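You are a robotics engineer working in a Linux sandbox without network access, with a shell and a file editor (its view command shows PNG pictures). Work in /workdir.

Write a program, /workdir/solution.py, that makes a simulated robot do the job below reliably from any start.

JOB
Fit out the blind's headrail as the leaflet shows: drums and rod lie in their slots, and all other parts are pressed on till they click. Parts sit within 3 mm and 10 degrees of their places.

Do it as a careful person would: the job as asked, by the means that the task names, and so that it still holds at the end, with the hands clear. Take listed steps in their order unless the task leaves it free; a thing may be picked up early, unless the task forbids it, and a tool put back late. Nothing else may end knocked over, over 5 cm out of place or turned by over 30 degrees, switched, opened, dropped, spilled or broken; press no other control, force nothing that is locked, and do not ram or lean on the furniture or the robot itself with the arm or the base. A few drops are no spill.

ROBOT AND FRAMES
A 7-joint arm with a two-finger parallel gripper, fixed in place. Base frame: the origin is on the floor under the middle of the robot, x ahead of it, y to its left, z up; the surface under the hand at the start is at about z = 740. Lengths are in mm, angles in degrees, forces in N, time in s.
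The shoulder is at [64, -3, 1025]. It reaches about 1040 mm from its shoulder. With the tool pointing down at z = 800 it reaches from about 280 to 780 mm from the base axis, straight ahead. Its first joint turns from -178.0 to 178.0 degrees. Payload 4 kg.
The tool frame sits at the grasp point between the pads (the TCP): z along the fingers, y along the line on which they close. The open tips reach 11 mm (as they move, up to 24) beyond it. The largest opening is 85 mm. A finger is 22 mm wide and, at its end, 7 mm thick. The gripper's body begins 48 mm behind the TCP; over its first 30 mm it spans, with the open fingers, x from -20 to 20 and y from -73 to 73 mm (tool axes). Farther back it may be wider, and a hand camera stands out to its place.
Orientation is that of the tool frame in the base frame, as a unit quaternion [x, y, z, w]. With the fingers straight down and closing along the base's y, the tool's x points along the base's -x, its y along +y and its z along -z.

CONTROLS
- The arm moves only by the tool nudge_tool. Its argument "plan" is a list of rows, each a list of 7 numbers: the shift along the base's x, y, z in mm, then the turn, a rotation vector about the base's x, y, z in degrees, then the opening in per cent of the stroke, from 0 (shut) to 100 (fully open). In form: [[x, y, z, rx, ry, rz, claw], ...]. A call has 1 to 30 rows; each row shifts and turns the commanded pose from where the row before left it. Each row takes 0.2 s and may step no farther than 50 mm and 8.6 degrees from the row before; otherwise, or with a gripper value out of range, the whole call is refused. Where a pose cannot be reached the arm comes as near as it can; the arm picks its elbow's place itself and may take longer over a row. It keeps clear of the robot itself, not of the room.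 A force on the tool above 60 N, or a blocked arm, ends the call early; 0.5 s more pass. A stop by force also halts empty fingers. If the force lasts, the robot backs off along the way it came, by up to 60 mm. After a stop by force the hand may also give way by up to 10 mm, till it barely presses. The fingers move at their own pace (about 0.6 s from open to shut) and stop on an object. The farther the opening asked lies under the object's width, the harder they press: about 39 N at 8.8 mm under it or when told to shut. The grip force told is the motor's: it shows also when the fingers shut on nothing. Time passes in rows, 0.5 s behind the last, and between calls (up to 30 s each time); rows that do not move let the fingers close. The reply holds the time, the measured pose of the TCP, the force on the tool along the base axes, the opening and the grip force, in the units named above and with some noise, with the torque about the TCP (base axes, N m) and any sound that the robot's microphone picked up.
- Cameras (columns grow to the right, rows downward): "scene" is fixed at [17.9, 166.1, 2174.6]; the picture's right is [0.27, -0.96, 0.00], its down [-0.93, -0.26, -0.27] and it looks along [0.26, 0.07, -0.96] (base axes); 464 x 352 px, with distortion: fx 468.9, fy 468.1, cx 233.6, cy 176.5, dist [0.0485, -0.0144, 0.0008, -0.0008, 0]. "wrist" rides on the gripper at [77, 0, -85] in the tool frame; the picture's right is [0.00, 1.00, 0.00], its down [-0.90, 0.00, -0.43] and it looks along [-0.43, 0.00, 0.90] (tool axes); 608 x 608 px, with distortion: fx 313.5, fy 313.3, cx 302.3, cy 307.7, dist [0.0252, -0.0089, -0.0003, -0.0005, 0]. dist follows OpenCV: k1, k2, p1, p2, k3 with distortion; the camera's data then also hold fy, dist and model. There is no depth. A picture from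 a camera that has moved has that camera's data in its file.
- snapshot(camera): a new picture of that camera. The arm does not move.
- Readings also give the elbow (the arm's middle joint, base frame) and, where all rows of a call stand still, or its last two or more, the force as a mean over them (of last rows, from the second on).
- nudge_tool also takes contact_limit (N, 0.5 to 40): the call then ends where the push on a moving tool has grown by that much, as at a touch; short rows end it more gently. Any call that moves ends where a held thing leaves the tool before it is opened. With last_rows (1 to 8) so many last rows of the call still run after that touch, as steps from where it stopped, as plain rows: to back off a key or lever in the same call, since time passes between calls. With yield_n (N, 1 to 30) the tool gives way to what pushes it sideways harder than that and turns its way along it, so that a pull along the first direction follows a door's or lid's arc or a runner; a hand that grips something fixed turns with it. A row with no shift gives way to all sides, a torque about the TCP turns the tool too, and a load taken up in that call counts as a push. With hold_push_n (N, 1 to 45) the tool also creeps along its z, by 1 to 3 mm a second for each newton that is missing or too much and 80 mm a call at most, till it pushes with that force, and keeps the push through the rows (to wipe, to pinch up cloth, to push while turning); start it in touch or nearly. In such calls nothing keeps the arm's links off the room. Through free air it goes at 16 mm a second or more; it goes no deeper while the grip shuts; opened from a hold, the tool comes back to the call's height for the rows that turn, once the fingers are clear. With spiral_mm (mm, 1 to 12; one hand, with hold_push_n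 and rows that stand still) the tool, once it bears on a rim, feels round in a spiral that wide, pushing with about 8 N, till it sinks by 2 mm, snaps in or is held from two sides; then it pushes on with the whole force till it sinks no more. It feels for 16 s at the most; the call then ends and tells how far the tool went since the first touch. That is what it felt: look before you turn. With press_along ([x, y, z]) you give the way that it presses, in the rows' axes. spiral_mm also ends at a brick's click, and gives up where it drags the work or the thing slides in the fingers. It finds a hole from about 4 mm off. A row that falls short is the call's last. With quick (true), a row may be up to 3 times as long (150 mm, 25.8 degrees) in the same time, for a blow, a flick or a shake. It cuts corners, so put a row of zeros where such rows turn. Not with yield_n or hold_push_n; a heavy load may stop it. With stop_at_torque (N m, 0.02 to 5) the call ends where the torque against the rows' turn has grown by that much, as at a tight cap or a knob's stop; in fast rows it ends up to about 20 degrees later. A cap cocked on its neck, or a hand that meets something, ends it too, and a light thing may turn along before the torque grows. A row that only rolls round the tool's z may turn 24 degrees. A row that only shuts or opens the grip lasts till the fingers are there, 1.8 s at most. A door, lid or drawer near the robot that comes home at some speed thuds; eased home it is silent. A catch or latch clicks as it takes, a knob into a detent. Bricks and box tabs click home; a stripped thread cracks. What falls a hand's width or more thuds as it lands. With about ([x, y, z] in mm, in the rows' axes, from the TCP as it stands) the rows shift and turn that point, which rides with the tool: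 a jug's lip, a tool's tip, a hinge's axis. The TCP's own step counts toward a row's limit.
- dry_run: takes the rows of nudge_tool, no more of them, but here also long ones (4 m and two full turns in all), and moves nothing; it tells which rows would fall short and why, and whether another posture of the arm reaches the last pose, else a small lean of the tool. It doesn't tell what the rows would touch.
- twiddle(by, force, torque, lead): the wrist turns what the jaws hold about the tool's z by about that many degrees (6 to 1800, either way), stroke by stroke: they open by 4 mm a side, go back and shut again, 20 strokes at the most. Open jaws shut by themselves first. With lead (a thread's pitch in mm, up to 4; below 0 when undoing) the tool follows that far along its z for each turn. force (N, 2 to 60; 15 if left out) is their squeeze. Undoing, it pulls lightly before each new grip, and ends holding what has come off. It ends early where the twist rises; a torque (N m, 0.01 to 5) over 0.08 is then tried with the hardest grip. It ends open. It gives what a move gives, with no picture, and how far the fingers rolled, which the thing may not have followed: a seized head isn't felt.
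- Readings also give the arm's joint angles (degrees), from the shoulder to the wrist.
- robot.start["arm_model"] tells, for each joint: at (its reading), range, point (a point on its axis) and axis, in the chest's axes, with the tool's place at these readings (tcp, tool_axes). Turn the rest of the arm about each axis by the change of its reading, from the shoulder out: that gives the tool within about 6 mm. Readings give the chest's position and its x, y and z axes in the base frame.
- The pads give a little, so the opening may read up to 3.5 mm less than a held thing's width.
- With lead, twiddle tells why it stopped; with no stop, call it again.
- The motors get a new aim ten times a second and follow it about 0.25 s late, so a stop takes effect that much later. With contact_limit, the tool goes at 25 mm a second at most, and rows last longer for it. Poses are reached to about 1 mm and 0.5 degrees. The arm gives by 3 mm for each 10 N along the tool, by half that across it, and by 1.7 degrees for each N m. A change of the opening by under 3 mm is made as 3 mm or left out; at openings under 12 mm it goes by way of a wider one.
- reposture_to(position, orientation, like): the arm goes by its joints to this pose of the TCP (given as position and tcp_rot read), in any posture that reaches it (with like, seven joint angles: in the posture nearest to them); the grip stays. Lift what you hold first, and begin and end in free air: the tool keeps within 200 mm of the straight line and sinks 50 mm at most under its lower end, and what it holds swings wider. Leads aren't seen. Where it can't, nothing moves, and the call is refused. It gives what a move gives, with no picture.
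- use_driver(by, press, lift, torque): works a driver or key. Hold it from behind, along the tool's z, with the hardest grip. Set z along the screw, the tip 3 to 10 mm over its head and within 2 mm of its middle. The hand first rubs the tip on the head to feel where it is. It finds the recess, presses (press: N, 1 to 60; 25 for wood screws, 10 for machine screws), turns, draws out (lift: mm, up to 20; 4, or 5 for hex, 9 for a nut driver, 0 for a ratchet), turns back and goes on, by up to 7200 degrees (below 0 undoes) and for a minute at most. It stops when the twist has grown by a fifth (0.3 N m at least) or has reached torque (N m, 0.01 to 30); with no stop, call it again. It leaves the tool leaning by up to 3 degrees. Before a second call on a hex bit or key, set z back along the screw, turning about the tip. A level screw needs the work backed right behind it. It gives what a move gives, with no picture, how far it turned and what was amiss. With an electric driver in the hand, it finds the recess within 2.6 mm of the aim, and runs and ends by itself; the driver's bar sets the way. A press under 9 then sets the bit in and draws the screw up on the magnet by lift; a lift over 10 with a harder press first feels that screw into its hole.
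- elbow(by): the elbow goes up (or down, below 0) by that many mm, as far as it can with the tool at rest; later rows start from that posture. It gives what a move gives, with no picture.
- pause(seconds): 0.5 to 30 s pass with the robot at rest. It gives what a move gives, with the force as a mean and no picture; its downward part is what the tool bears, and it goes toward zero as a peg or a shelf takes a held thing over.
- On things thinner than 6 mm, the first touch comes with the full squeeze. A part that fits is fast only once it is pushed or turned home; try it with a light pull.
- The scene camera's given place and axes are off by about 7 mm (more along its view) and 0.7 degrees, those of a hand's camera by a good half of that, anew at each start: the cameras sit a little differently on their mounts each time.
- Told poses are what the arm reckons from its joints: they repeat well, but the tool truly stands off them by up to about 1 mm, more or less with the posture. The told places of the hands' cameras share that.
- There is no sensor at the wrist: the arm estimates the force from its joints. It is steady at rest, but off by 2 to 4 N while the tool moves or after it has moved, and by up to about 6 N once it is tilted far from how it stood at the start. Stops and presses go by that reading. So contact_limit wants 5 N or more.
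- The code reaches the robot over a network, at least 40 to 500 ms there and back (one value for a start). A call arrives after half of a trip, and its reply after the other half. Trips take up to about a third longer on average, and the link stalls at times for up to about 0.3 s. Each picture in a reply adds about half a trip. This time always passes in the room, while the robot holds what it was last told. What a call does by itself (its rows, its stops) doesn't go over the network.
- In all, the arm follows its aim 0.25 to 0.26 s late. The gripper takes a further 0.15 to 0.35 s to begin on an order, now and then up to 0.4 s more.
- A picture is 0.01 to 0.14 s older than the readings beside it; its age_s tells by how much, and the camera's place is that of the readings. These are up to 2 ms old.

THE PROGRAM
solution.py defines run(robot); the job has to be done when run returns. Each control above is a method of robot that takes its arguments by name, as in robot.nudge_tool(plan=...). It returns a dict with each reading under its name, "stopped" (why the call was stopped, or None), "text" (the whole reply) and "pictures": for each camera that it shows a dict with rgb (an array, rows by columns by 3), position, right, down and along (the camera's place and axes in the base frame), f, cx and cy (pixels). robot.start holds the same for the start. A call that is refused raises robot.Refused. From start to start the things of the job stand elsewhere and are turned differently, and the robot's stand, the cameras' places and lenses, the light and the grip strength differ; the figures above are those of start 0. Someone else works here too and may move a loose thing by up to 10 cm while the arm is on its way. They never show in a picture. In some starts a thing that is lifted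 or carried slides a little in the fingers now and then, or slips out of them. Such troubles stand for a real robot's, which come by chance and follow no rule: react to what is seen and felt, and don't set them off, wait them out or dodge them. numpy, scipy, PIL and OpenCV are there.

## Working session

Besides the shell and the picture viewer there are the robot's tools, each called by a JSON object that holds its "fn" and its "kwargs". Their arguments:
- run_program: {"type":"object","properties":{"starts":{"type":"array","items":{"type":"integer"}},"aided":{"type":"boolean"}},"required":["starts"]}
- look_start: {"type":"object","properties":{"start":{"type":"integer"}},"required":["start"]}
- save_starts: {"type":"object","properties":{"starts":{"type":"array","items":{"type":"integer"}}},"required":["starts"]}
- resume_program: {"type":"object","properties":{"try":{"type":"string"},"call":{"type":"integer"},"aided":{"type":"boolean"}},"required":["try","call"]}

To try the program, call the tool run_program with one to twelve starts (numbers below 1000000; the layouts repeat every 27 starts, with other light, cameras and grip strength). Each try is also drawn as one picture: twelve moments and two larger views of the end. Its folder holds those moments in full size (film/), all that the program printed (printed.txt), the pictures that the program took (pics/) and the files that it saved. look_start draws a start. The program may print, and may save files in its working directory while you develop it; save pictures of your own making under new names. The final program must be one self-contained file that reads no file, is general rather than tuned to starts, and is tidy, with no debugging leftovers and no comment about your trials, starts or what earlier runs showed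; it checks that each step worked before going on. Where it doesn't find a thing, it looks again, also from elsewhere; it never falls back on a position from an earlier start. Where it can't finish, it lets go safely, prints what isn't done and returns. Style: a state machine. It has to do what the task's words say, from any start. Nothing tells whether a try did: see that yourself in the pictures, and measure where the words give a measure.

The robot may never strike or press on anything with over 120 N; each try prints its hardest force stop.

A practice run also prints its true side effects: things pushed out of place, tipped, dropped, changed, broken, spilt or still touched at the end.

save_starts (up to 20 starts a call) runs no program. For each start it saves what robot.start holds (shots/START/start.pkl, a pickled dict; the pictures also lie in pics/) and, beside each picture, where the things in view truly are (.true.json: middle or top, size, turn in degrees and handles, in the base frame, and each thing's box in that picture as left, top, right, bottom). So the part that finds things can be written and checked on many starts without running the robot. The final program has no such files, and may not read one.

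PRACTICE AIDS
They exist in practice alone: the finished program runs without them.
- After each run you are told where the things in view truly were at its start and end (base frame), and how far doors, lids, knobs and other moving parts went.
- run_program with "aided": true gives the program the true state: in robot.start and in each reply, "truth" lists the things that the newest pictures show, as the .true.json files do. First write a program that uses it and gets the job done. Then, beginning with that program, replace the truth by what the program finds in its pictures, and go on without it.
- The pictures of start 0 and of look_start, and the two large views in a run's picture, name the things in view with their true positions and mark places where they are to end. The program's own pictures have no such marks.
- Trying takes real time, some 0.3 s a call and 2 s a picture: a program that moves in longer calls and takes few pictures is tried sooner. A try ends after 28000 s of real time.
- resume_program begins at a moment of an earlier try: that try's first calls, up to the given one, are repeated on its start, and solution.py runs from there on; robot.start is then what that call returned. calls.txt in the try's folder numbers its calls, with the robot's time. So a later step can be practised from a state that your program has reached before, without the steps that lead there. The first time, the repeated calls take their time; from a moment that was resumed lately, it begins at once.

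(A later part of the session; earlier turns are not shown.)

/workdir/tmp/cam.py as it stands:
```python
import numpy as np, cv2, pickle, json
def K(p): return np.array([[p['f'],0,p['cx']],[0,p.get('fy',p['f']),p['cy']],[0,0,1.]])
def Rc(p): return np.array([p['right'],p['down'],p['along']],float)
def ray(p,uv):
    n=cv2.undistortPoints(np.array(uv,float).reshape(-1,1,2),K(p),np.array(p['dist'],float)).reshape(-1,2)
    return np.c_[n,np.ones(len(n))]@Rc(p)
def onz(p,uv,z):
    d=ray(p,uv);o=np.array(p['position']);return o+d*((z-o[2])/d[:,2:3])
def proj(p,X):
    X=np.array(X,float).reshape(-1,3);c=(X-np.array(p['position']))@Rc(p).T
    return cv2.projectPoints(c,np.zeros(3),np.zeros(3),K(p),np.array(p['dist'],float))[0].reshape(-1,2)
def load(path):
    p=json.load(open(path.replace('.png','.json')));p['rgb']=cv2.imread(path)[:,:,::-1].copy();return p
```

{"fn": "run_program", "kwargs": {"starts": [4], "aided": true}}

```text
start 4: the program ran to its end; ended at 42 s after 31 calls; force stops 0; side effects: none; picture: runs/004_start4/film.png
truly, at the start (base frame, mm): ladder drum middle [411.0, -26.0, 753.0], turned 39.0 degrees; ladder drum middle [293.0, -196.0, 753.0], turned -160.0 degrees; ladder drum middle [707.0, -421.0, 753.0], turned -168.0 degrees; tilt rod middle [602.0, -80.0, 759.0], turned -90.0 degrees; drum cradle middle [538.0, 251.0, 755.0], turned 10.0 degrees; drum cradle middle [340.0, 216.0, 755.0], turned -78.0 degrees; drum cradle middle [414.0, -136.0, 755.0], turned -154.0 degrees; tilt gear middle [416.0, 271.0, 755.0], turned 21.0 degrees; cord lock middle [602.0, -344.0, 756.0], turned -86.0 degrees; drum clip middle [729.0, 209.0, 752.0], turned 55.0 degrees; drum clip middle [639.0, 355.0, 752.0], turned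 -3.0 degrees; drum clip middle [306.0, 61.0, 752.0], turned 119.0 degrees; end brace middle [417.0, 112.0, 747.0], turned -103.0 degrees; end brace middle [333.0, -92.0, 747.0], turned 8.0 degrees; valance hook middle [505.0, -448.0, 750.0], turned -134.0 degrees; valance hook middle [416.0, -453.0, 750.0], turned -14.0 degrees
truly, at the end (base frame, mm): ladder drum middle [411.0, -26.0, 753.0], turned 39.0 degrees; ladder drum middle [293.0, -196.0, 753.0], turned -160.0 degrees; ladder drum middle [707.0, -421.0, 753.0], turned -168.0 degrees; tilt rod middle [602.0, -80.0, 759.0], turned -90.0 degrees; drum cradle middle [538.0, 251.0, 755.0], turned 10.0 degrees; drum cradle middle [340.0, 216.0, 755.0], turned -78.0 degrees; drum cradle middle [414.0, -136.0, 755.0], turned -154.0 degrees; tilt gear middle [416.0, 271.0, 755.0], turned 21.0 degrees; cord lock middle [602.0, -344.0, 756.0], turned -86.0 degrees; drum clip middle [729.0, 209.0, 752.0], turned 55.0 degrees; drum clip middle [639.0, 355.0, 752.0], turned -3.0 degrees; drum clip middle [306.0, 61.0, 752.0], turned 119.0 degrees; end brace middle [417.0, 112.0, 747.0], turned -103.0 degrees; end brace middle [333.0, -92.0, 747.0], turned 8.0 degrees; valance hook middle [505.0, -448.0, 750.0], turned -134.0 degrees; valance hook middle [416.0, -453.0, 750.0], turned -14.0 degrees
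[-0.82671465 -0.22644793  0.51503807]
t: 3.4
position: [480.0, -79.8, 1050.2]
tcp_rot: [-0.001, 1.0, 0.0, 0.0]
force: [1.7, -0.5, -0.1]
ft_torque: [0.15, 0.11, 0.08]
opening: 85.2
gripper_force: 0.0
joint angles: [-42.3, 22.7, -46.3, 84.7, 16.5, 79.6, 175.3]
elbow: [171.9, -112.0, 1414.9]
joints allow a turn about the tool's z of: [360.0, -40.0]
chest position: [-0.1, -0.2, 1024.9]
chest axes: [[1.0, 0.0, 0.0], [0.0, 1.0, 0.0], [0.0, 0.0, 1.0]] dict_keys(['stopped', 'text', 't', 'position', 'tcp_rot', 'force', 'ft_torque', 'opening', 'gripper_force', 'joint angles', 'elbow', "joints allow a turn about the tool's z of", 'chest position', 'chest axes', 'truth', 'pictures']) dict_keys([])
215 170 [655.1, -103.9, 1063.6] [-74.2, 41.2, -75.0, 108.7, 58.8, 7.5, 164.2]
60 235 [770.6, 89.6, 1041.9] [-8.9, 30.5, -16.6, 97.7, 38.8, -6.4, 153.6]
165 235 [798.6, -12.8, 1041.4] [-36.5, 41.3, -45.2, 90.0, 54.0, 3.6, 157.1]
270 235 [825.5, -112.9, 1041.4] [-51.7, 60.3, -73.6, 78.0, 66.6, 23.4, 169.2]
off [-12.81465715  45.74460577   0.18632731]
375 235 [840.9, -168.9, 1041.1] [-51.9, 81.3, -106.8, 69.2, 92.0, 50.0, 175.0]
off [-12.32433071  44.5706517    0.41722088]
375 140 [794.2, -183.0, 959.9] [-60.3, 87.8, -102.2, 82.9, 99.0, 44.2, 168.8]
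off [-12.38525073  45.00099464   1.11722088]
270 140 [766.4, -81.3, 960.6] [-56.5, 86.0, -100.6, 97.3, 115.5, 48.3, 143.8]
off [-12.24617075  45.13133757   0.61722088]
165 140 [738.8, 20.1, 960.1] [-48.0, 85.0, -100.5, 107.3, 127.4, 58.7, 124.7]
off [-12.10709078  44.86168051   0.71722088]
60 140 [711.2, 121.1, 960.2] [-35.7, 83.3, -99.6, 112.5, 134.0, 70.5, 110.3]
off [-12.18416712  44.72709003   0.47644144]
60 55 [668.9, 109.4, 887.1] [-38.6, 91.4, -93.5, 122.8, 145.6, 74.1, 104.3]
off [-12.2232471   44.1967471    0.77644144]
165 55 [696.6, 7.6, 887.4] [-53.0, 91.2, -93.3, 117.0, 139.1, 57.8, 117.5]
off [-12.26232708  45.36640416   0.07644144]
270 55 [724.3, -92.5, 886.7] [-62.8, 89.1, -90.8, 106.5, 126.9, 41.6, 133.9]
off [-13.00140706  45.53606123   0.77644144]
375 55 [751.3, -193.6, 887.4] [-67.6, 85.3, -85.6, 92.0, 101.7, 27.8, 160.8]
off [-12.75026682  44.64026357   0.74649062]
215 170 [642.4, -58.5, 1063.2] [-70.7, 63.5, -102.7, 113.9, 101.3, 42.7, 130.5]
taken
```

```bash
cd /workdir; ls runs/004_start4 runs/004_start4/pics; cat runs/004_start4/calls.txt | head; python3 -c "
import cv2,glob,numpy as np
fs=sorted(glob.glob('runs/004_start4/pics/*wrist.png'))
print(fs)
cv2.imwrite('tmp/a.png',cv2.resize(cv2.imread(fs[2])[::-1,::-1],None,fx=2.5,fy=2.5,interpolation=cv2.INTER_CUBIC))
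"
```

```text
runs/004_start4:
calls.txt
film
film.png
pics
printed.txt
solution.py

runs/004_start4/pics:
000_scene.json
000_scene.png
000_wrist.json
000_wrist.png
002_wrist.json
002_wrist.png
005_wrist.json
005_wrist.png
007_wrist.json
007_wrist.png
010_wrist.json
010_wrist.png
012_wrist.json
012_wrist.png
015_wrist.json
015_wrist.png
017_wrist.json
017_wrist.png
020_wrist.json
020_wrist.png
022_wrist.json
022_wrist.png
024_wrist.json
024_wrist.png
027_wrist.json
027_wrist.png
029_wrist.json
029_wrist.png
032_wrist.json
032_wrist.png
034_wrist.json
034_wrist.png
037_wrist.json
037_wrist.png
038_scene.json
038_scene.png
1 3.4 s nudge_tool
2 3.8 s snapshot
3 7.4 s nudge_tool
4 7.7 s snapshot
5 10.1 s nudge_tool
6 10.5 s snapshot
7 12.4 s nudge_tool
8 12.8 s snapshot
9 15.3 s nudge_tool
10 15.7 s snapshot
['runs/004_start4/pics/000_wrist.png', 'runs/004_start4/pics/002_wrist.png', 'runs/004_start4/pics/005_wrist.png', 'runs/004_start4/pics/007_wrist.png', 'runs/004_start4/pics/010_wrist.png', 'runs/004_start4/pics/012_wrist.png', 'runs/004_start4/pics/015_wrist.png', 'runs/004_start4/pics/017_wrist.png', 'runs/004_start4/pics/020_wrist.png', 'runs/004_start4/pics/022_wrist.png', 'runs/004_start4/pics/024_wrist.png', 'runs/004_start4/pics/027_wrist.png', 'runs/004_start4/pics/029_wrist.png', 'runs/004_start4/pics/032_wrist.png', 'runs/004_start4/pics/034_wrist.png', 'runs/004_start4/pics/037_wrist.png']
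```

View /workdir/runs/004_start4/film.png

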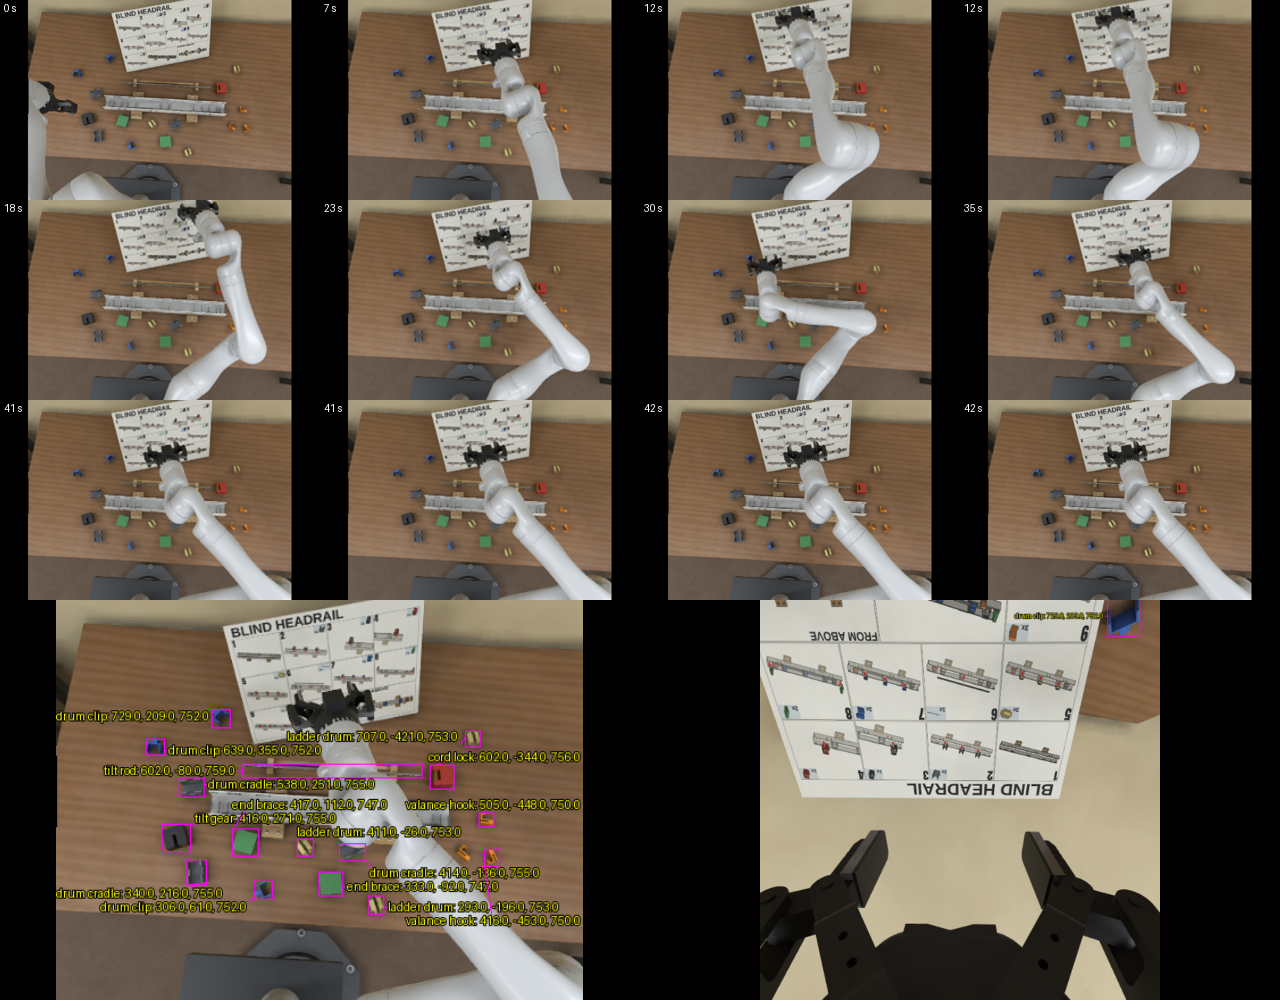

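View /workdir/tmp/a.png

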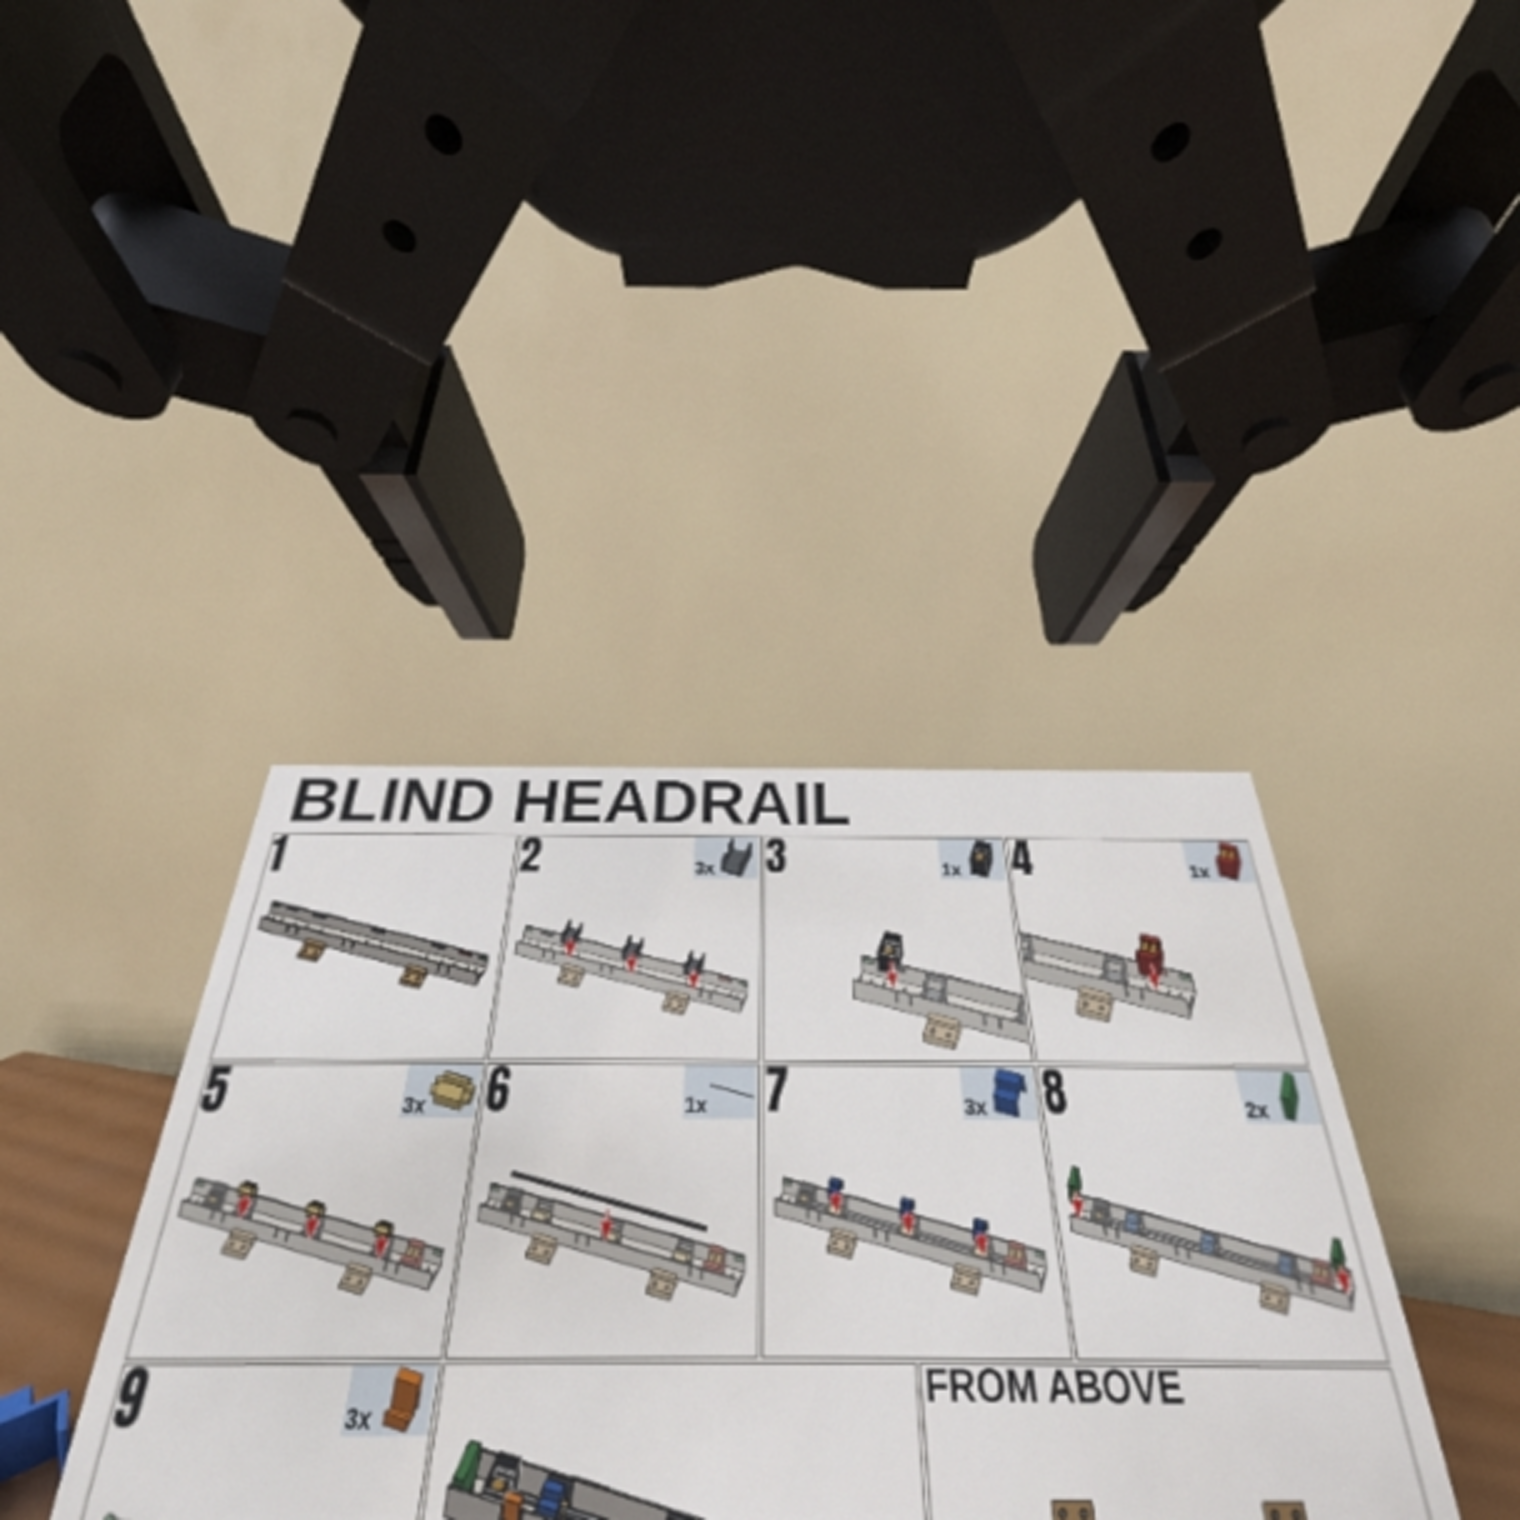

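```bash
cd /workdir; python3 -c "
import cv2,glob,numpy as np
fs=sorted(glob.glob('runs/004_start4/pics/*wrist.png'))
ims=[cv2.imread(f)[::-1,::-1][230:] for f in fs[3:15]]
cv2.imwrite('tmp/a.png',np.vstack([np.hstack(ims[r*3:r*3+3]) for r in range(4)]))
"
```

```text
(no output)
```

View /workdir/tmp/a.png

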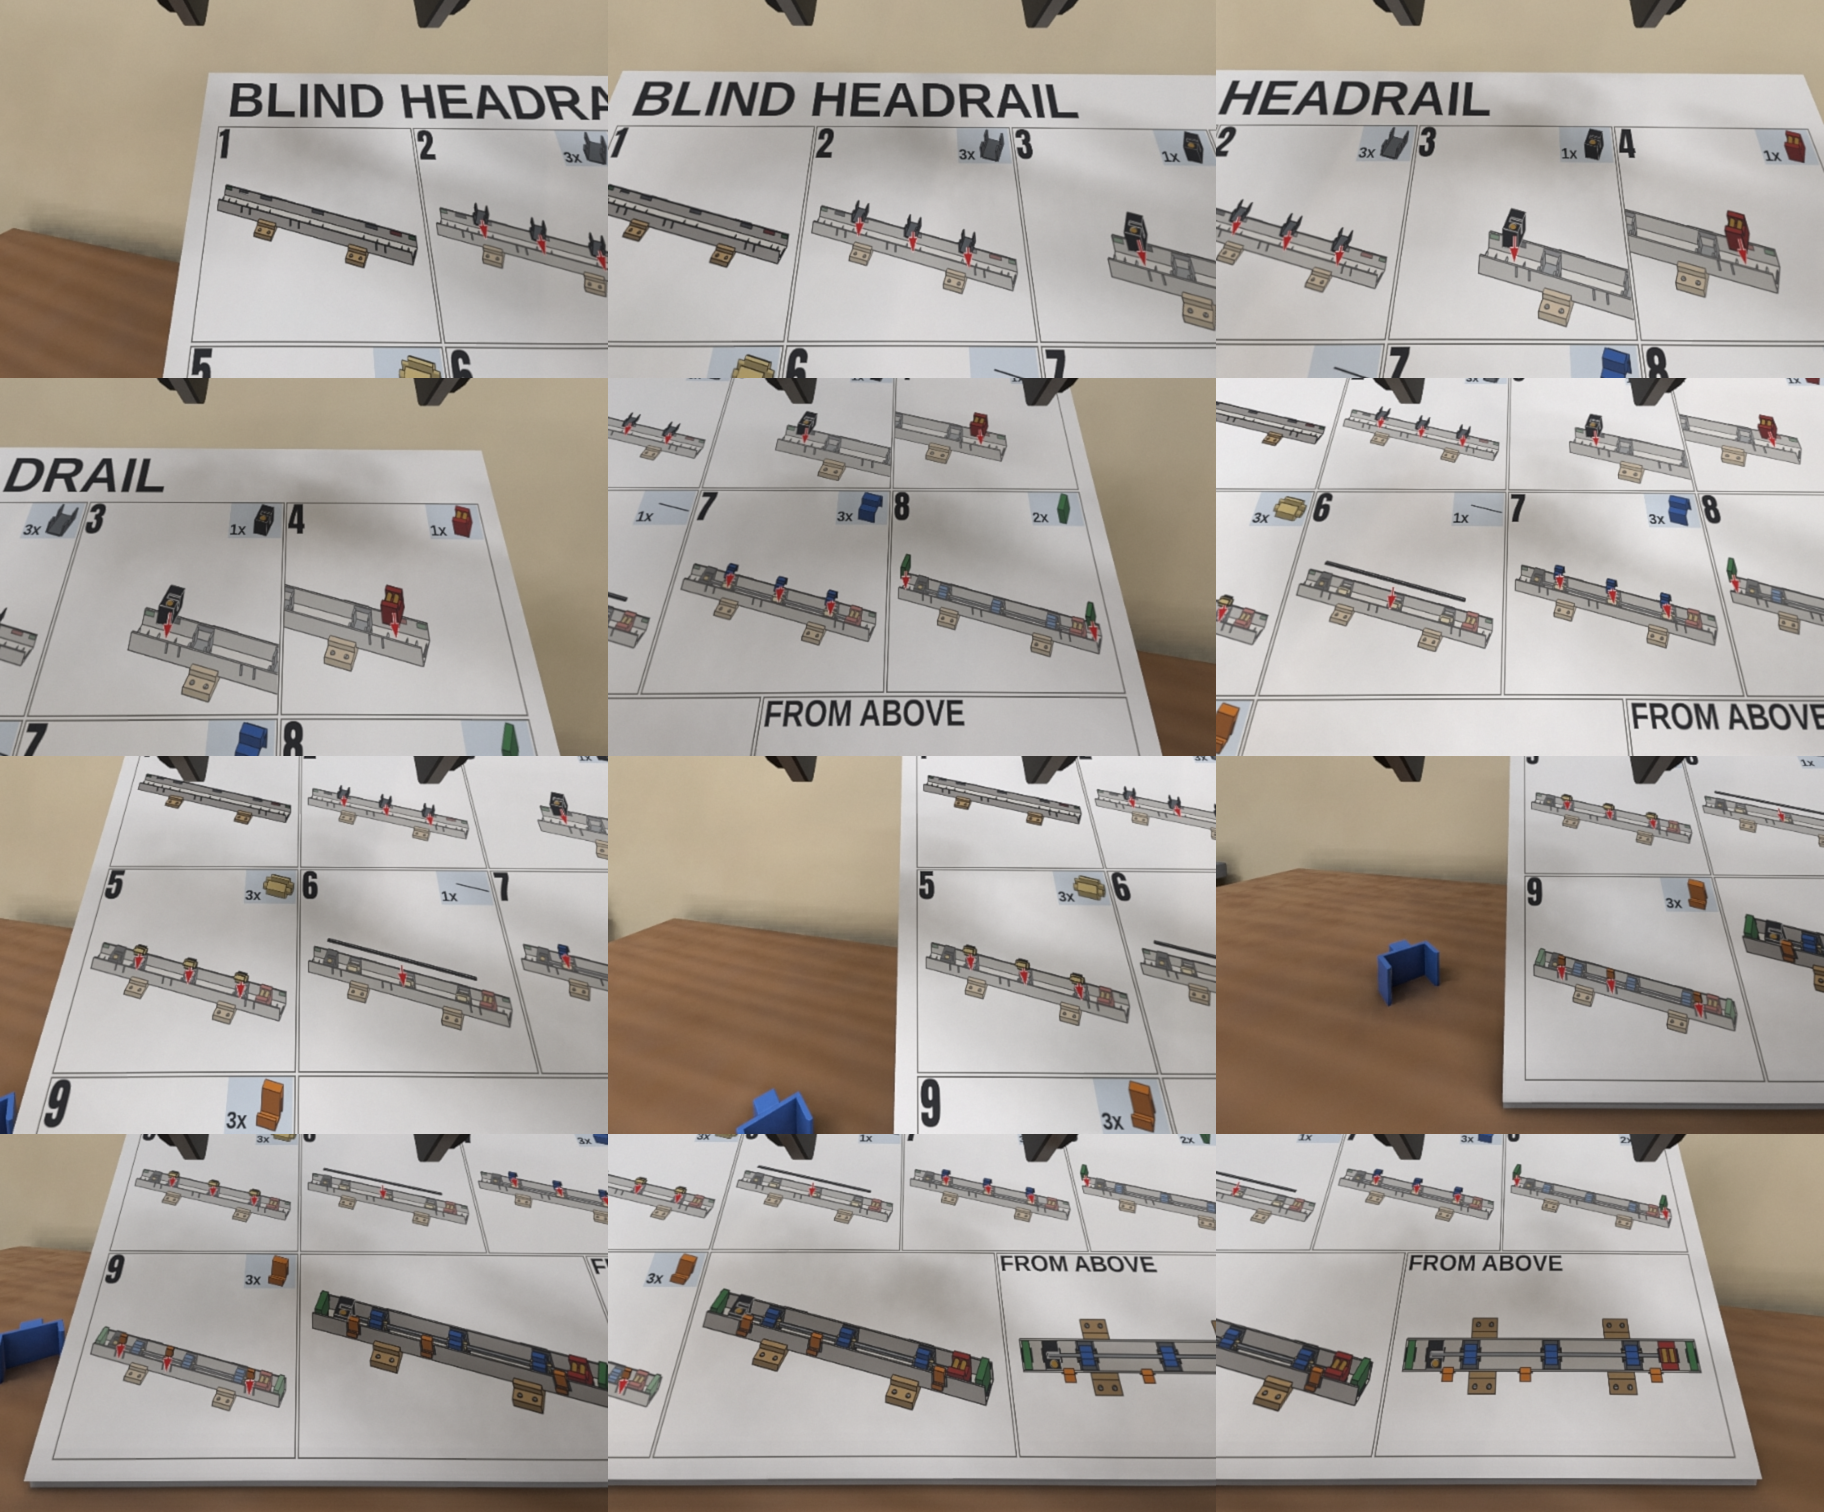

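```bash
cd /workdir; cat >> tmp/cam.py <<'E'
def tri(obs):
    A=np.zeros((3,3));b=np.zeros(3)
    for p,uv in obs:
        d=ray(p,[uv])[0];d/=np.linalg.norm(d);M=np.eye(3)-np.outer(d,d);A+=M;b+=M@np.array(p['position'])
    X=np.linalg.solve(A,b)
    return X,[np.round(proj(p,X)[0]-uv,1) for p,uv in obs]
E
python3 -c "
import sys;sys.path.insert(0,'tmp')
from cam import *
L=lambda n:load(f'runs/004_start4/pics/{n:03d}_wrist.png')
print(tri([(L(7),(399,305)),(L(10),(592,307)),(L(5),(498,301))]))
print(tri([(L(12),(20,302)),(L(15),(125,305)),(L(5),(107,298))]))
print(tri([(L(27),(320,31)),(L(29),(582,31))]))
import pickle
for i in list(range(29))+[31]:
    d=pickle.load(open(f'shots/{i}/start.pkl','rb'))
    t=json.load(open(f'shots/{i}/pics/000_scene.true.json'))['things']
    t2=json.load(open(f'shots/{i}/pics/000_wrist.true.json'))['things']
    rod=[x for x in t if x['name']=='tilt rod'][0]
    a=np.radians(rod['yaw']);u=np.array([np.cos(a),np.sin(a)]);v=np.array([-u[1],u[0]])
    rs=[np.hypot(*x['centre'][:2]) for x in t]
    loc=np.array([[(np.array(x['centre'][:2])-rod['centre'][:2])@u,(np.array(x['centre'][:2])-rod['centre'][:2])@v] for x in t])
    print(i,rod['centre'],rod['yaw'],rod['size'],'robot',np.round([-np.array(rod['centre'][:2])@u,-np.array(rod['centre'][:2])@v]),'r',round(min(rs)),round(max(rs)),loc.min(0).round(),loc.max(0).round(),sorted(set((x['name'][-5:],x['tilt']) for x in t if x['tilt'] not in (0,90))), ''.join(str(x['tilt']//90) for x in t),d['joint angles'])
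"
```

```text
(array([ 817.60024571,  158.3037725 , 1001.63036836]), [array([-0.1,  0.8]), array([-0.1, -0.9]), array([0.1, 0.1])])
(array([ 930.63836466, -248.12306394,  998.83580074]), [array([ 0.1, -0.4]), array([ 1.4, -1.6]), array([-0.8,  1.1])])
(array([672.1127226 , 118.19068863, 741.97453245]), [array([-0. ,  0.9]), array([ 0.4, -0.9])])
0 [553.0, 369.0, 759.0] -45.0 [434.0, 6.0, 6.0] robot [-130. -652.] r 400 798 [-487. -305.] [355.  85.] [] 0000000111111111 [53.4, 13.7, -0.7, 92.9, 0.2, 73.4, 125.8]
1 [588.0, 334.0, 759.0] -45.0 [434.0, 6.0, 6.0] robot [-180. -652.] r 358 932 [-422. -318.] [392.  85.] [] 0000000111111111 [-35.0, 31.8, -59.3, 85.6, 27.6, 78.2, 153.9]
2 [602.0, -80.0, 759.0] -90.0 [434.0, 6.0, 6.0] robot [ -80. -602.] r 291 750 [-486. -320.] [371.  57.] [] 0000000111111111 [-14.5, 27.0, 31.4, 74.3, -13.9, 82.3, -135.0]
3 [270.0, -552.0, 759.0] -180.0 [434.0, 6.0, 6.0] robot [ 270. -552.] r 313 863 [-472. -273.] [385.  34.] [] 0000000111111111 [-85.5, 7.4, 0.2, 89.0, 0.0, 83.6, -94.2]
4 [602.0, -80.0, 759.0] -90.0 [434.0, 6.0, 6.0] robot [ -80. -602.] r 312 823 [-435. -309.] [373. 127.] [] 0000000111111111 [26.4, 14.5, -16.6, 81.3, 4.1, 84.8, 137.2]
5 [602.0, 220.0, 759.0] -90.0 [434.0, 6.0, 6.0] robot [ 220. -602.] r 357 924 [-422. -304.] [445. 175.] [] 0000000111111111 [1.7, 12.4, 26.9, 82.1, -5.7, 86.7, -155.0]
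6 [482.0, 440.0, 759.0] -45.0 [434.0, 6.0, 6.0] robot [ -30. -652.] r 400 797 [-453. -280.] [412.  71.] [] 0000000111111111 [74.4, 6.1, -0.3, 91.8, 0.0, 82.0, 105.3]
7 [752.0, -80.0, 759.0] -90.0 [434.0, 6.0, 6.0] robot [ -80. -752.] r 477 857 [-451. -319.] [338.  96.] [] 0000000111111111 [-55.4, 16.3, 0.5, 88.1, -0.2, 75.5, -124.0]
8 [553.0, 369.0, 759.0] -45.0 [434.0, 6.0, 6.0] robot [-130. -652.] r 324 869 [-455. -328.] [438. 124.] [] 0000000111111111 [0.5, 12.4, 18.1, 86.8, -3.9, 81.4, -162.2]
9 [553.0, 369.0, 759.0] -45.0 [434.0, 6.0, 6.0] robot [-130. -652.] r 376 895 [-443. -298.] [436. 185.] [] 0000000111111111 [-25.2, 16.3, -59.3, 90.4, 14.0, 81.2, 144.7]
10 [553.0, 369.0, 759.0] -45.0 [434.0, 6.0, 6.0] robot [-130. -652.] r 353 767 [-378. -301.] [454.  83.] [] 0000000111111111 [33.6, 26.6, -6.4, 74.9, 2.9, 78.7, 140.1]
11 [702.0, 120.0, 759.0] -90.0 [434.0, 6.0, 6.0] robot [ 120. -702.] r 437 843 [-447. -305.] [314.  54.] [] 0000000111111111 [2.2, 14.8, -29.2, 82.4, 7.2, 84.6, 148.8]
12 [694.0, 298.0, 759.0] -45.0 [434.0, 6.0, 6.0] robot [-280. -701.] r 425 890 [-365. -328.] [417.   0.] [] 0000000111111111 [-28.5, 27.4, -53.7, 88.1, 22.6, 75.9, 152.3]
13 [553.0, 440.0, 759.0] -45.0 [434.0, 6.0, 6.0] robot [ -80. -702.] r 432 798 [-360. -322.] [340.  57.] [] 0000000111111111 [85.5, 21.6, -3.0, 86.2, 1.1, 72.2, 91.3]
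14 [518.0, 475.0, 759.0] -45.0 [434.0, 6.0, 6.0] robot [ -30. -702.] r 430 910 [-421. -281.] [390. 130.] [] 0000000111111111 [-2.8, 16.8, -41.6, 84.5, 11.2, 82.9, 141.0]
15 [518.0, 404.0, 759.0] -45.0 [434.0, 6.0, 6.0] robot [ -81. -652.] r 360 807 [-388. -313.] [446.  73.] [] 0000000111111111 [32.1, 15.8, -12.0, 97.0, 3.5, 67.5, 135.0]
16 [369.0, -624.0, 759.0] -135.0 [434.0, 6.0, 6.0] robot [-180. -702.] r 428 782 [-401. -303.] [295.  58.] [] 0000000111110111 [-77.2, 18.5, 1.6, 81.7, -0.5, 79.7, -101.2]
17 [518.0, 475.0, 759.0] -45.0 [434.0, 6.0, 6.0] robot [ -30. -702.] r 444 857 [-393. -322.] [392. 115.] [] 0000000111111111 [-2.4, 18.7, -38.3, 92.6, 12.0, 72.9, 142.0]
18 [404.0, -518.0, 759.0] -135.0 [434.0, 6.0, 6.0] robot [ -81. -652.] r 383 764 [-446. -287.] [327.  42.] [] 0000000111111111 [-68.0, 19.9, 25.2, 79.9, -8.5, 82.0, -87.0]
19 [481.0, 474.0, 758.0] -39.0 [434.0, 6.0, 6.0] robot [ -76. -671.] r 412 803 [-423. -272.] [411. 121.] [] 0000000111111111 [28.8, 26.5, -11.2, 73.6, 5.1, 80.3, 140.2]
20 [447.0, 475.0, 759.0] -45.0 [434.0, 6.0, 6.0] robot [  20. -652.] r 360 841 [-456. -296.] [479.  70.] [] 0000000111111111 [-18.8, 22.9, -63.2, 82.5, 20.3, 86.9, 136.5]
21 [752.0, 20.0, 759.0] -90.0 [434.0, 6.0, 6.0] robot [  20. -752.] r 437 819 [-442. -321.] [458.  44.] [] 0000000111111111 [-46.5, 13.1, 1.8, 83.9, -0.4, 83.0, -131.6]
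22 [518.0, 404.0, 759.0] -45.0 [434.0, 6.0, 6.0] robot [ -81. -652.] r 399 840 [-449. -313.] [377. 119.] [] 0000000111111111 [61.3, 4.2, 0.0, 91.1, 0.0, 84.7, 118.7]
23 [602.0, -130.0, 759.0] -90.0 [434.0, 6.0, 6.0] robot [-130. -602.] r 300 760 [-369. -312.] [403. 135.] [] 0000000111111111 [27.5, 13.5, -10.1, 79.7, 2.3, 87.0, 142.6]
24 [482.0, 440.0, 759.0] -45.0 [434.0, 6.0, 6.0] robot [ -30. -652.] r 348 866 [-427. -307.] [380. 117.] [] 0000000111111111 [91.6, 8.4, -1.7, 86.0, 0.2, 85.5, 86.7]
25 [602.0, -80.0, 759.0] -90.0 [434.0, 6.0, 6.0] robot [ -80. -602.] r 299 855 [-447. -303.] [483.  53.] [] 0000000111111111 [-18.2, 27.7, 26.3, 79.3, -12.3, 75.7, -135.0]
26 [602.0, -80.0, 759.0] -90.0 [434.0, 6.0, 6.0] robot [ -80. -602.] r 327 779 [-369. -335.] [402. 146.] [] 0000000111111111 [-47.9, 9.6, 1.3, 92.7, -0.2, 77.7, -130.6]
27 [553.0, 369.0, 759.0] -45.0 [434.0, 6.0, 6.0] robot [-130. -652.] r 400 798 [-487. -305.] [355.  85.] [] 0000000111111111 [-0.8, 18.2, -37.9, 92.8, 11.6, 73.0, 140.9]
28 [588.0, 334.0, 759.0] -45.0 [434.0, 6.0, 6.0] robot [-180. -652.] r 358 932 [-422. -318.] [392.  85.] [] 0000000111111111 [45.5, 14.4, -2.5, 80.6, 0.6, 85.0, 131.9]
31 [602.0, -80.0, 759.0] -90.0 [434.0, 6.0, 6.0] robot [ -80. -602.] r 312 823 [-435. -309.] [373. 127.] [] 0000000111111111 [126.9, -40.7, 86.4, 92.1, 40.5, 90.6, 138.9]
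```

```bash
cd /workdir; cat > tmp/lib.py <<'E'
import numpy as np, cv2, pickle
from scipy.spatial.transform import Rotation as Rot
def unit(v):
    v=np.asarray(v,float);return v/np.linalg.norm(v)
def frame(z,x):
    z=unit(z);x=unit(np.asarray(x,float)-z*np.dot(x,z));return np.c_[x,np.cross(z,x),z]
def Rz(a): return Rot.from_euler('z',a,degrees=True).as_matrix()
def rv(w): return cv2.Rodrigues(np.asarray(w,float))[0]
class Kin:
    def __init__(s,start):
        m=start['arm_model'];c=np.array(start['chest position']);s.at=np.array(m['at']);s.rng=np.array(m['range'])
        s.pt=np.array(m['point'])+c;s.ax=np.array(m['axis']);s.ax/=np.linalg.norm(s.ax,axis=1)[:,None]
        s.p0=np.array(m['tcp'])+c;s.R0=Rot.from_quat(start['tcp_rot']).as_matrix()
    def fk(s,q):
        R=np.eye(3);t=np.zeros(3);P=[];A=[]
        for a,p,d in zip(s.ax,s.pt,np.radians(q-s.at)):
            P.append(R@p+t);A.append(R@a);E=rv(a*d);t=t+R@(p-E@p);R=R@E
        return R@s.p0+t,R@s.R0,np.array(P),np.array(A)
    def solve(s,p,R,q):
        q=np.array(q,float);free=[0,1,3,4,5,6]
        for _ in range(60):
            pp,RR,P,A=s.fk(q);e=np.r_[(p-pp)/300,Rot.from_matrix(R@RR.T).as_rotvec()]
            if np.linalg.norm(e)<1e-3:
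                return (q+180)%360-180
            J=np.vstack([np.cross(A,pp-P).T/300,A.T])[:,free]
            d=J.T@np.linalg.solve(J@J.T+1e-3*np.eye(6),e);d*=min(1,.5/np.abs(d).max());q[free]+=np.degrees(d)
        return None
    def ik(s,p,R):
        best=None
        az=-np.degrees(np.arctan2(p[1],p[0]-s.pt[0][0]))*np.sign(-s.ax[0][2])
        for q3 in (0,25,-25,50,-50):
            for q6 in (70,-40):
                q=s.solve(p,R,[az,35,q3,85,0,q6,0])
                if q is None: continue
                m=np.minimum(q-s.rng[:,0],s.rng[:,1]-q).min()
                if m>4:
                    sc=min(m,25)-abs(q3)*.2
                    if best is None or sc>best[0]: best=(sc,q)
            if best and best[0]>15: break
        return None if best is None else best[1]
class Arm:
    def __init__(s,robot):
        s.r=robot;s.k=Kin(robot.start);s.take(robot.start);s.claw=100.
    def take(s,r):
        s.last=r;s.p=np.array(r['position'],float);s.R=Rot.from_quat(r['tcp_rot']).as_matrix();s.q=np.array(r['joint angles'])
    def rows(s,p,R,claw,step=45,ang=8):
        d=np.asarray(p,float)-s.p;w=Rot.from_matrix(R@s.R.T).as_rotvec(degrees=True)
        n=int(max(1,np.ceil(np.linalg.norm(d)/step),np.ceil(np.linalg.norm(w)/ang)))
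        return [[*(d/n),*(w/n),claw] for _ in range(n)]
    def go(s,p=None,R=None,claw=None,step=45,still=0,**kw):
        p=s.p if p is None else np.asarray(p,float);R=s.R if R is None else R
        s.claw=s.claw if claw is None else claw
        rows=s.rows(p,R,s.claw,step)+[[0,0,0,0,0,0,s.claw]]*still
        rows=[[float(x) for x in r] for r in rows]
        for i in range(0,len(rows),30):
            r=s.r.nudge_tool(plan=rows[i:i+30],**kw)
            if r['stopped']: break
        s.take(r)
        if r['stopped']: print('STOP',r['stopped'])
        e=np.array(s.last['position'])-p
        if np.linalg.norm(e)>2: print('off',e,r['text'])
        return s.last
    def jump(s,p,R):
        q=s.k.ik(p,R)
        if q is None:
            print('no ik',p);return None
        try: r=s.r.reposture_to(position=[float(x) for x in p],orientation=[float(x) for x in Rot.from_matrix(R).as_quat()],like=[float(x) for x in q])
        except s.r.Refused as e:
            print('refused',e);return None
        s.take(r);print('jump',r['t'],np.round(s.p-p,1),np.round(q),r['joint angles'],r['stopped'])
        return r
    def snap(s,c='wrist'):
        return s.r.snapshot(camera=c)['pictures'][c]
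CAM=np.array([77,0,-85.])
E
cat tmp/lib.py > solution.py; cat >> solution.py <<'E'
def run(robot):
    a=Arm(robot)
    tl=np.array([817.6,158.3,1001.6]);tr=np.array([930.6,-248.1,1000]);bl=np.array([672.1,118.2,742])
    d=unit(tr-tl);up=unit(tl-bl);N=unit(np.cross(d,up))
    R=frame(-N,up)
    r=a.jump(bl+d*210+up*150+N*150,R);print(r['text'])
    def view(u,v,dist):
        c=bl+d*u+up*v+N*dist
        p=c-R@CAM
        r=a.go(p,R,still=1);print(u,v,r['position'],r['joint angles']);a.snap()
    for u,v in ((60,240),(160,240),(265,240),(365,240),(365,150),(265,150),(160,150),(60,150),(60,110),(150,110),(220,110),(310,110),(365,110)):
        view(u,v,112)
    a.go(a.p+N*100)
    # rail
    R=frame([0,0,-1],[1,0,0])
    a.jump(np.array([450,-80,950.]),R)
    a.snap()
    for y in (170,90,10,-70,-150,-230,-310):
        a.go([400,y,830],R,still=1);a.snap()
    for y in (-250,-80,90):
        a.go([500,y,830],R,still=1);a.snap()
    R=frame([0,0,-1],[-0.3,1,0])
    a.go([450,0,900]);a.jump(np.array([450,0,900.]),R)
    R=frame([0,0,-1],[0,1,0])
    for y in (200,100,-100,-300,-380):
        a.go([476,y,830],R,still=1);a.snap()
    T={}
    for t in robot.start['truth']: T.setdefault(t['name'],[]).append(t)
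    for n,i in (('ladder drum',1),('drum cradle',1),('tilt gear',0),('cord lock',0),('drum clip',1),('end brace',1),('valance hook',0)):
        t=T[n][i];c=np.array(t['centre']);print(n,t)
        a.go([*a.p[:2],900]);
        az=np.degrees(np.arctan2(c[1],c[0]-60))
        first=True
        for da,off in ((-135,0),(-45,0),(45,0),(135,0),(90,65),(0,65)):
            x=Rz(az+da)@np.array([1,0,0.]);R=frame([0,0,-1],x);p=c-x*off;p[2]=815
            if first: a.jump(np.r_[p[:2],900],R);first=False
            a.go(p,R,still=1);a.snap()
    a.go([*a.p[:2],950])
E
```

```text
(no output)
```

{"fn": "run_program", "kwargs": {"starts": [4], "aided": true}}

```text
start 4: the program ran to its end; ended at 310 s after 161 calls; force stops 0; side effects: none; picture: runs/005_start4/film.png
truly, at the start (base frame, mm): ladder drum middle [411.0, -26.0, 753.0], turned 39.0 degrees; ladder drum middle [293.0, -196.0, 753.0], turned -160.0 degrees; ladder drum middle [707.0, -421.0, 753.0], turned -168.0 degrees; tilt rod middle [602.0, -80.0, 759.0], turned -90.0 degrees; drum cradle middle [538.0, 251.0, 755.0], turned 10.0 degrees; drum cradle middle [340.0, 216.0, 755.0], turned -78.0 degrees; drum cradle middle [414.0, -136.0, 755.0], turned -154.0 degrees; tilt gear middle [416.0, 271.0, 755.0], turned 21.0 degrees; cord lock middle [602.0, -344.0, 756.0], turned -86.0 degrees; drum clip middle [729.0, 209.0, 752.0], turned 55.0 degrees; drum clip middle [639.0, 355.0, 752.0], turned -3.0 degrees; drum clip middle [306.0, 61.0, 752.0], turned 119.0 degrees; end brace middle [417.0, 112.0, 747.0], turned -103.0 degrees; end brace middle [333.0, -92.0, 747.0], turned 8.0 degrees; valance hook middle [505.0, -448.0, 750.0], turned -134.0 degrees; valance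 hook middle [416.0, -453.0, 750.0], turned -14.0 degrees
truly, at the end (base frame, mm): ladder drum middle [411.0, -26.0, 753.0], turned 39.0 degrees; ladder drum middle [293.0, -196.0, 753.0], turned -160.0 degrees; ladder drum middle [707.0, -421.0, 753.0], turned -168.0 degrees; tilt rod middle [602.0, -80.0, 759.0], turned -90.0 degrees; drum cradle middle [538.0, 251.0, 755.0], turned 10.0 degrees; drum cradle middle [340.0, 216.0, 755.0], turned -78.0 degrees; drum cradle middle [414.0, -136.0, 755.0], turned -154.0 degrees; tilt gear middle [416.0, 271.0, 755.0], turned 21.0 degrees; cord lock middle [602.0, -344.0, 756.0], turned -86.0 degrees; drum clip middle [729.0, 209.0, 752.0], turned 55.0 degrees; drum clip middle [639.0, 355.0, 752.0], turned -3.0 degrees; drum clip middle [306.0, 61.0, 752.0], turned 119.0 degrees; end brace middle [417.0, 112.0, 747.0], turned -103.0 degrees; end brace middle [333.0, -92.0, 747.0], turned 8.0 degrees; valance hook middle [505.0, -448.0, 750.0], turned -134.0 degrees; valance hook middle [416.0, -453.0, 750.0], turned -14.0 degrees
8, 58.2, 784.0] [17.3, 60.2, 26.8, 121.6, -156.3, 66.0, 154.9]
150 110 [706.2, -27.4, 783.6] [6.2, 61.4, 29.5, 114.8, -143.7, 66.8, 151.0]
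220 110 [724.0, -95.8, 783.2] [-1.3, 63.2, 31.8, 107.3, -135.3, 67.2, 146.1]
310 110 [749.0, -182.1, 782.7] [-10.0, 66.4, 33.9, 94.6, -126.2, 67.1, 138.1]
365 110 [762.8, -234.9, 783.3] [-15.2, 68.9, 34.6, 85.9, -122.2, 67.4, 133.3]
jump 47.7 [ 0.7 -0.4  0.5] [-12.  18.   0. 104.  -0.  58.  12.] [-11.3, 18.2, 0.9, 103.3, -0.5, 58.6, 12.2] None
jump 80.8 [0.6 0.7 0. ] [ -0.  21.   0. 110.  -0.  49. 107.] [-2.5, 21.6, -3.4, 109.6, 1.9, 48.8, 104.8] None
ladder drum {'name': 'ladder drum', 'centre': [293.0, -196.0, 753.0], 'size': [38.0, 27.0, 27.0], 'yaw': -160.0, 'tilt': 0, 'foot_top_z': [740.0, 767.0]}
jump 110.1 [ 0.2  0.2 -0.3] [ -40.   12.    0.  124.    0.   44. -135.] [-38.4, 11.8, 2.3, 124.6, -0.8, 43.5, -134.0] None
drum cradle {'name': 'drum cradle', 'centre': [340.0, 216.0, 755.0], 'size': [34.0, 49.0, 30.0], 'yaw': -78.0, 'tilt': 0, 'foot_top_z': [740.0, 770.0]}
jump 139.3 [ 0.3  0.2 -0.1] [  37.   17.    0.  116.    0.   46. -135.] [37.8, 17.5, 0.3, 116.2, 0.0, 46.4, -134.6] None
tilt gear {'name': 'tilt gear', 'centre': [416.0, 271.0, 755.0], 'size': [30.0, 49.0, 46.0], 'yaw': 21.0, 'tilt': 90, 'foot_top_z': [740.0, 770.0]}
jump 168.1 [ 0.1  0.1 -0.6] [  37.   28.    0.   99.    0.   53. -135.] [37.9, 27.8, 1.2, 98.9, -0.8, 53.5, -134.0] None
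cord lock {'name': 'cord lock', 'centre': [602.0, -344.0, 756.0], 'size': [32.0, 49.0, 46.0], 'yaw': -86.0, 'tilt': 90, 'foot_top_z': [740.0, 772.0]}
jump 196.9 [-0.1  0.   0.1] [ -33.   53.    0.   50.    0.   77. -135.] [-32.5, 52.9, 0.2, 49.8, -0.2, 77.4, -134.5] None
drum clip {'name': 'drum clip', 'centre': [639.0, 355.0, 752.0], 'size': [24.0, 34.0, 33.0], 'yaw': -3.0, 'tilt': 90, 'foot_top_z': [740.0, 764.0]}
jump 227.6 [0.3 0.  0.5] [  31.   60.    0.   34.    0.   86. -135.] [31.5, 60.5, 0.4, 33.6, -0.3, 86.0, -134.6] None
end brace {'name': 'end brace', 'centre': [333.0, -92.0, 747.0], 'size': [14.0, 50.0, 48.0], 'yaw': 8.0, 'tilt': 90, 'foot_top_z': [740.0, 754.0]}
jump 257.0 [-0.7  0.1  0.4] [ -19.   10.    0.  127.    0.   43. -135.] [-17.7, 9.9, 1.5, 126.9, -0.4, 43.2, -134.2] None
valance hook {'name': 'valance hook', 'centre': [505.0, -448.0, 750.0], 'size': [20.0, 23.0, 30.0], 'yaw': -134.0, 'tilt': 90, 'foot_top_z': [740.0, 760.0]}
jump 286.7 [-0.1  0.  -0.2] [ -45.   51.    0.   54.    0.   75. -135.] [-44.7, 51.1, 2.0, 53.5, -2.0, 75.5, -133.5] None
```

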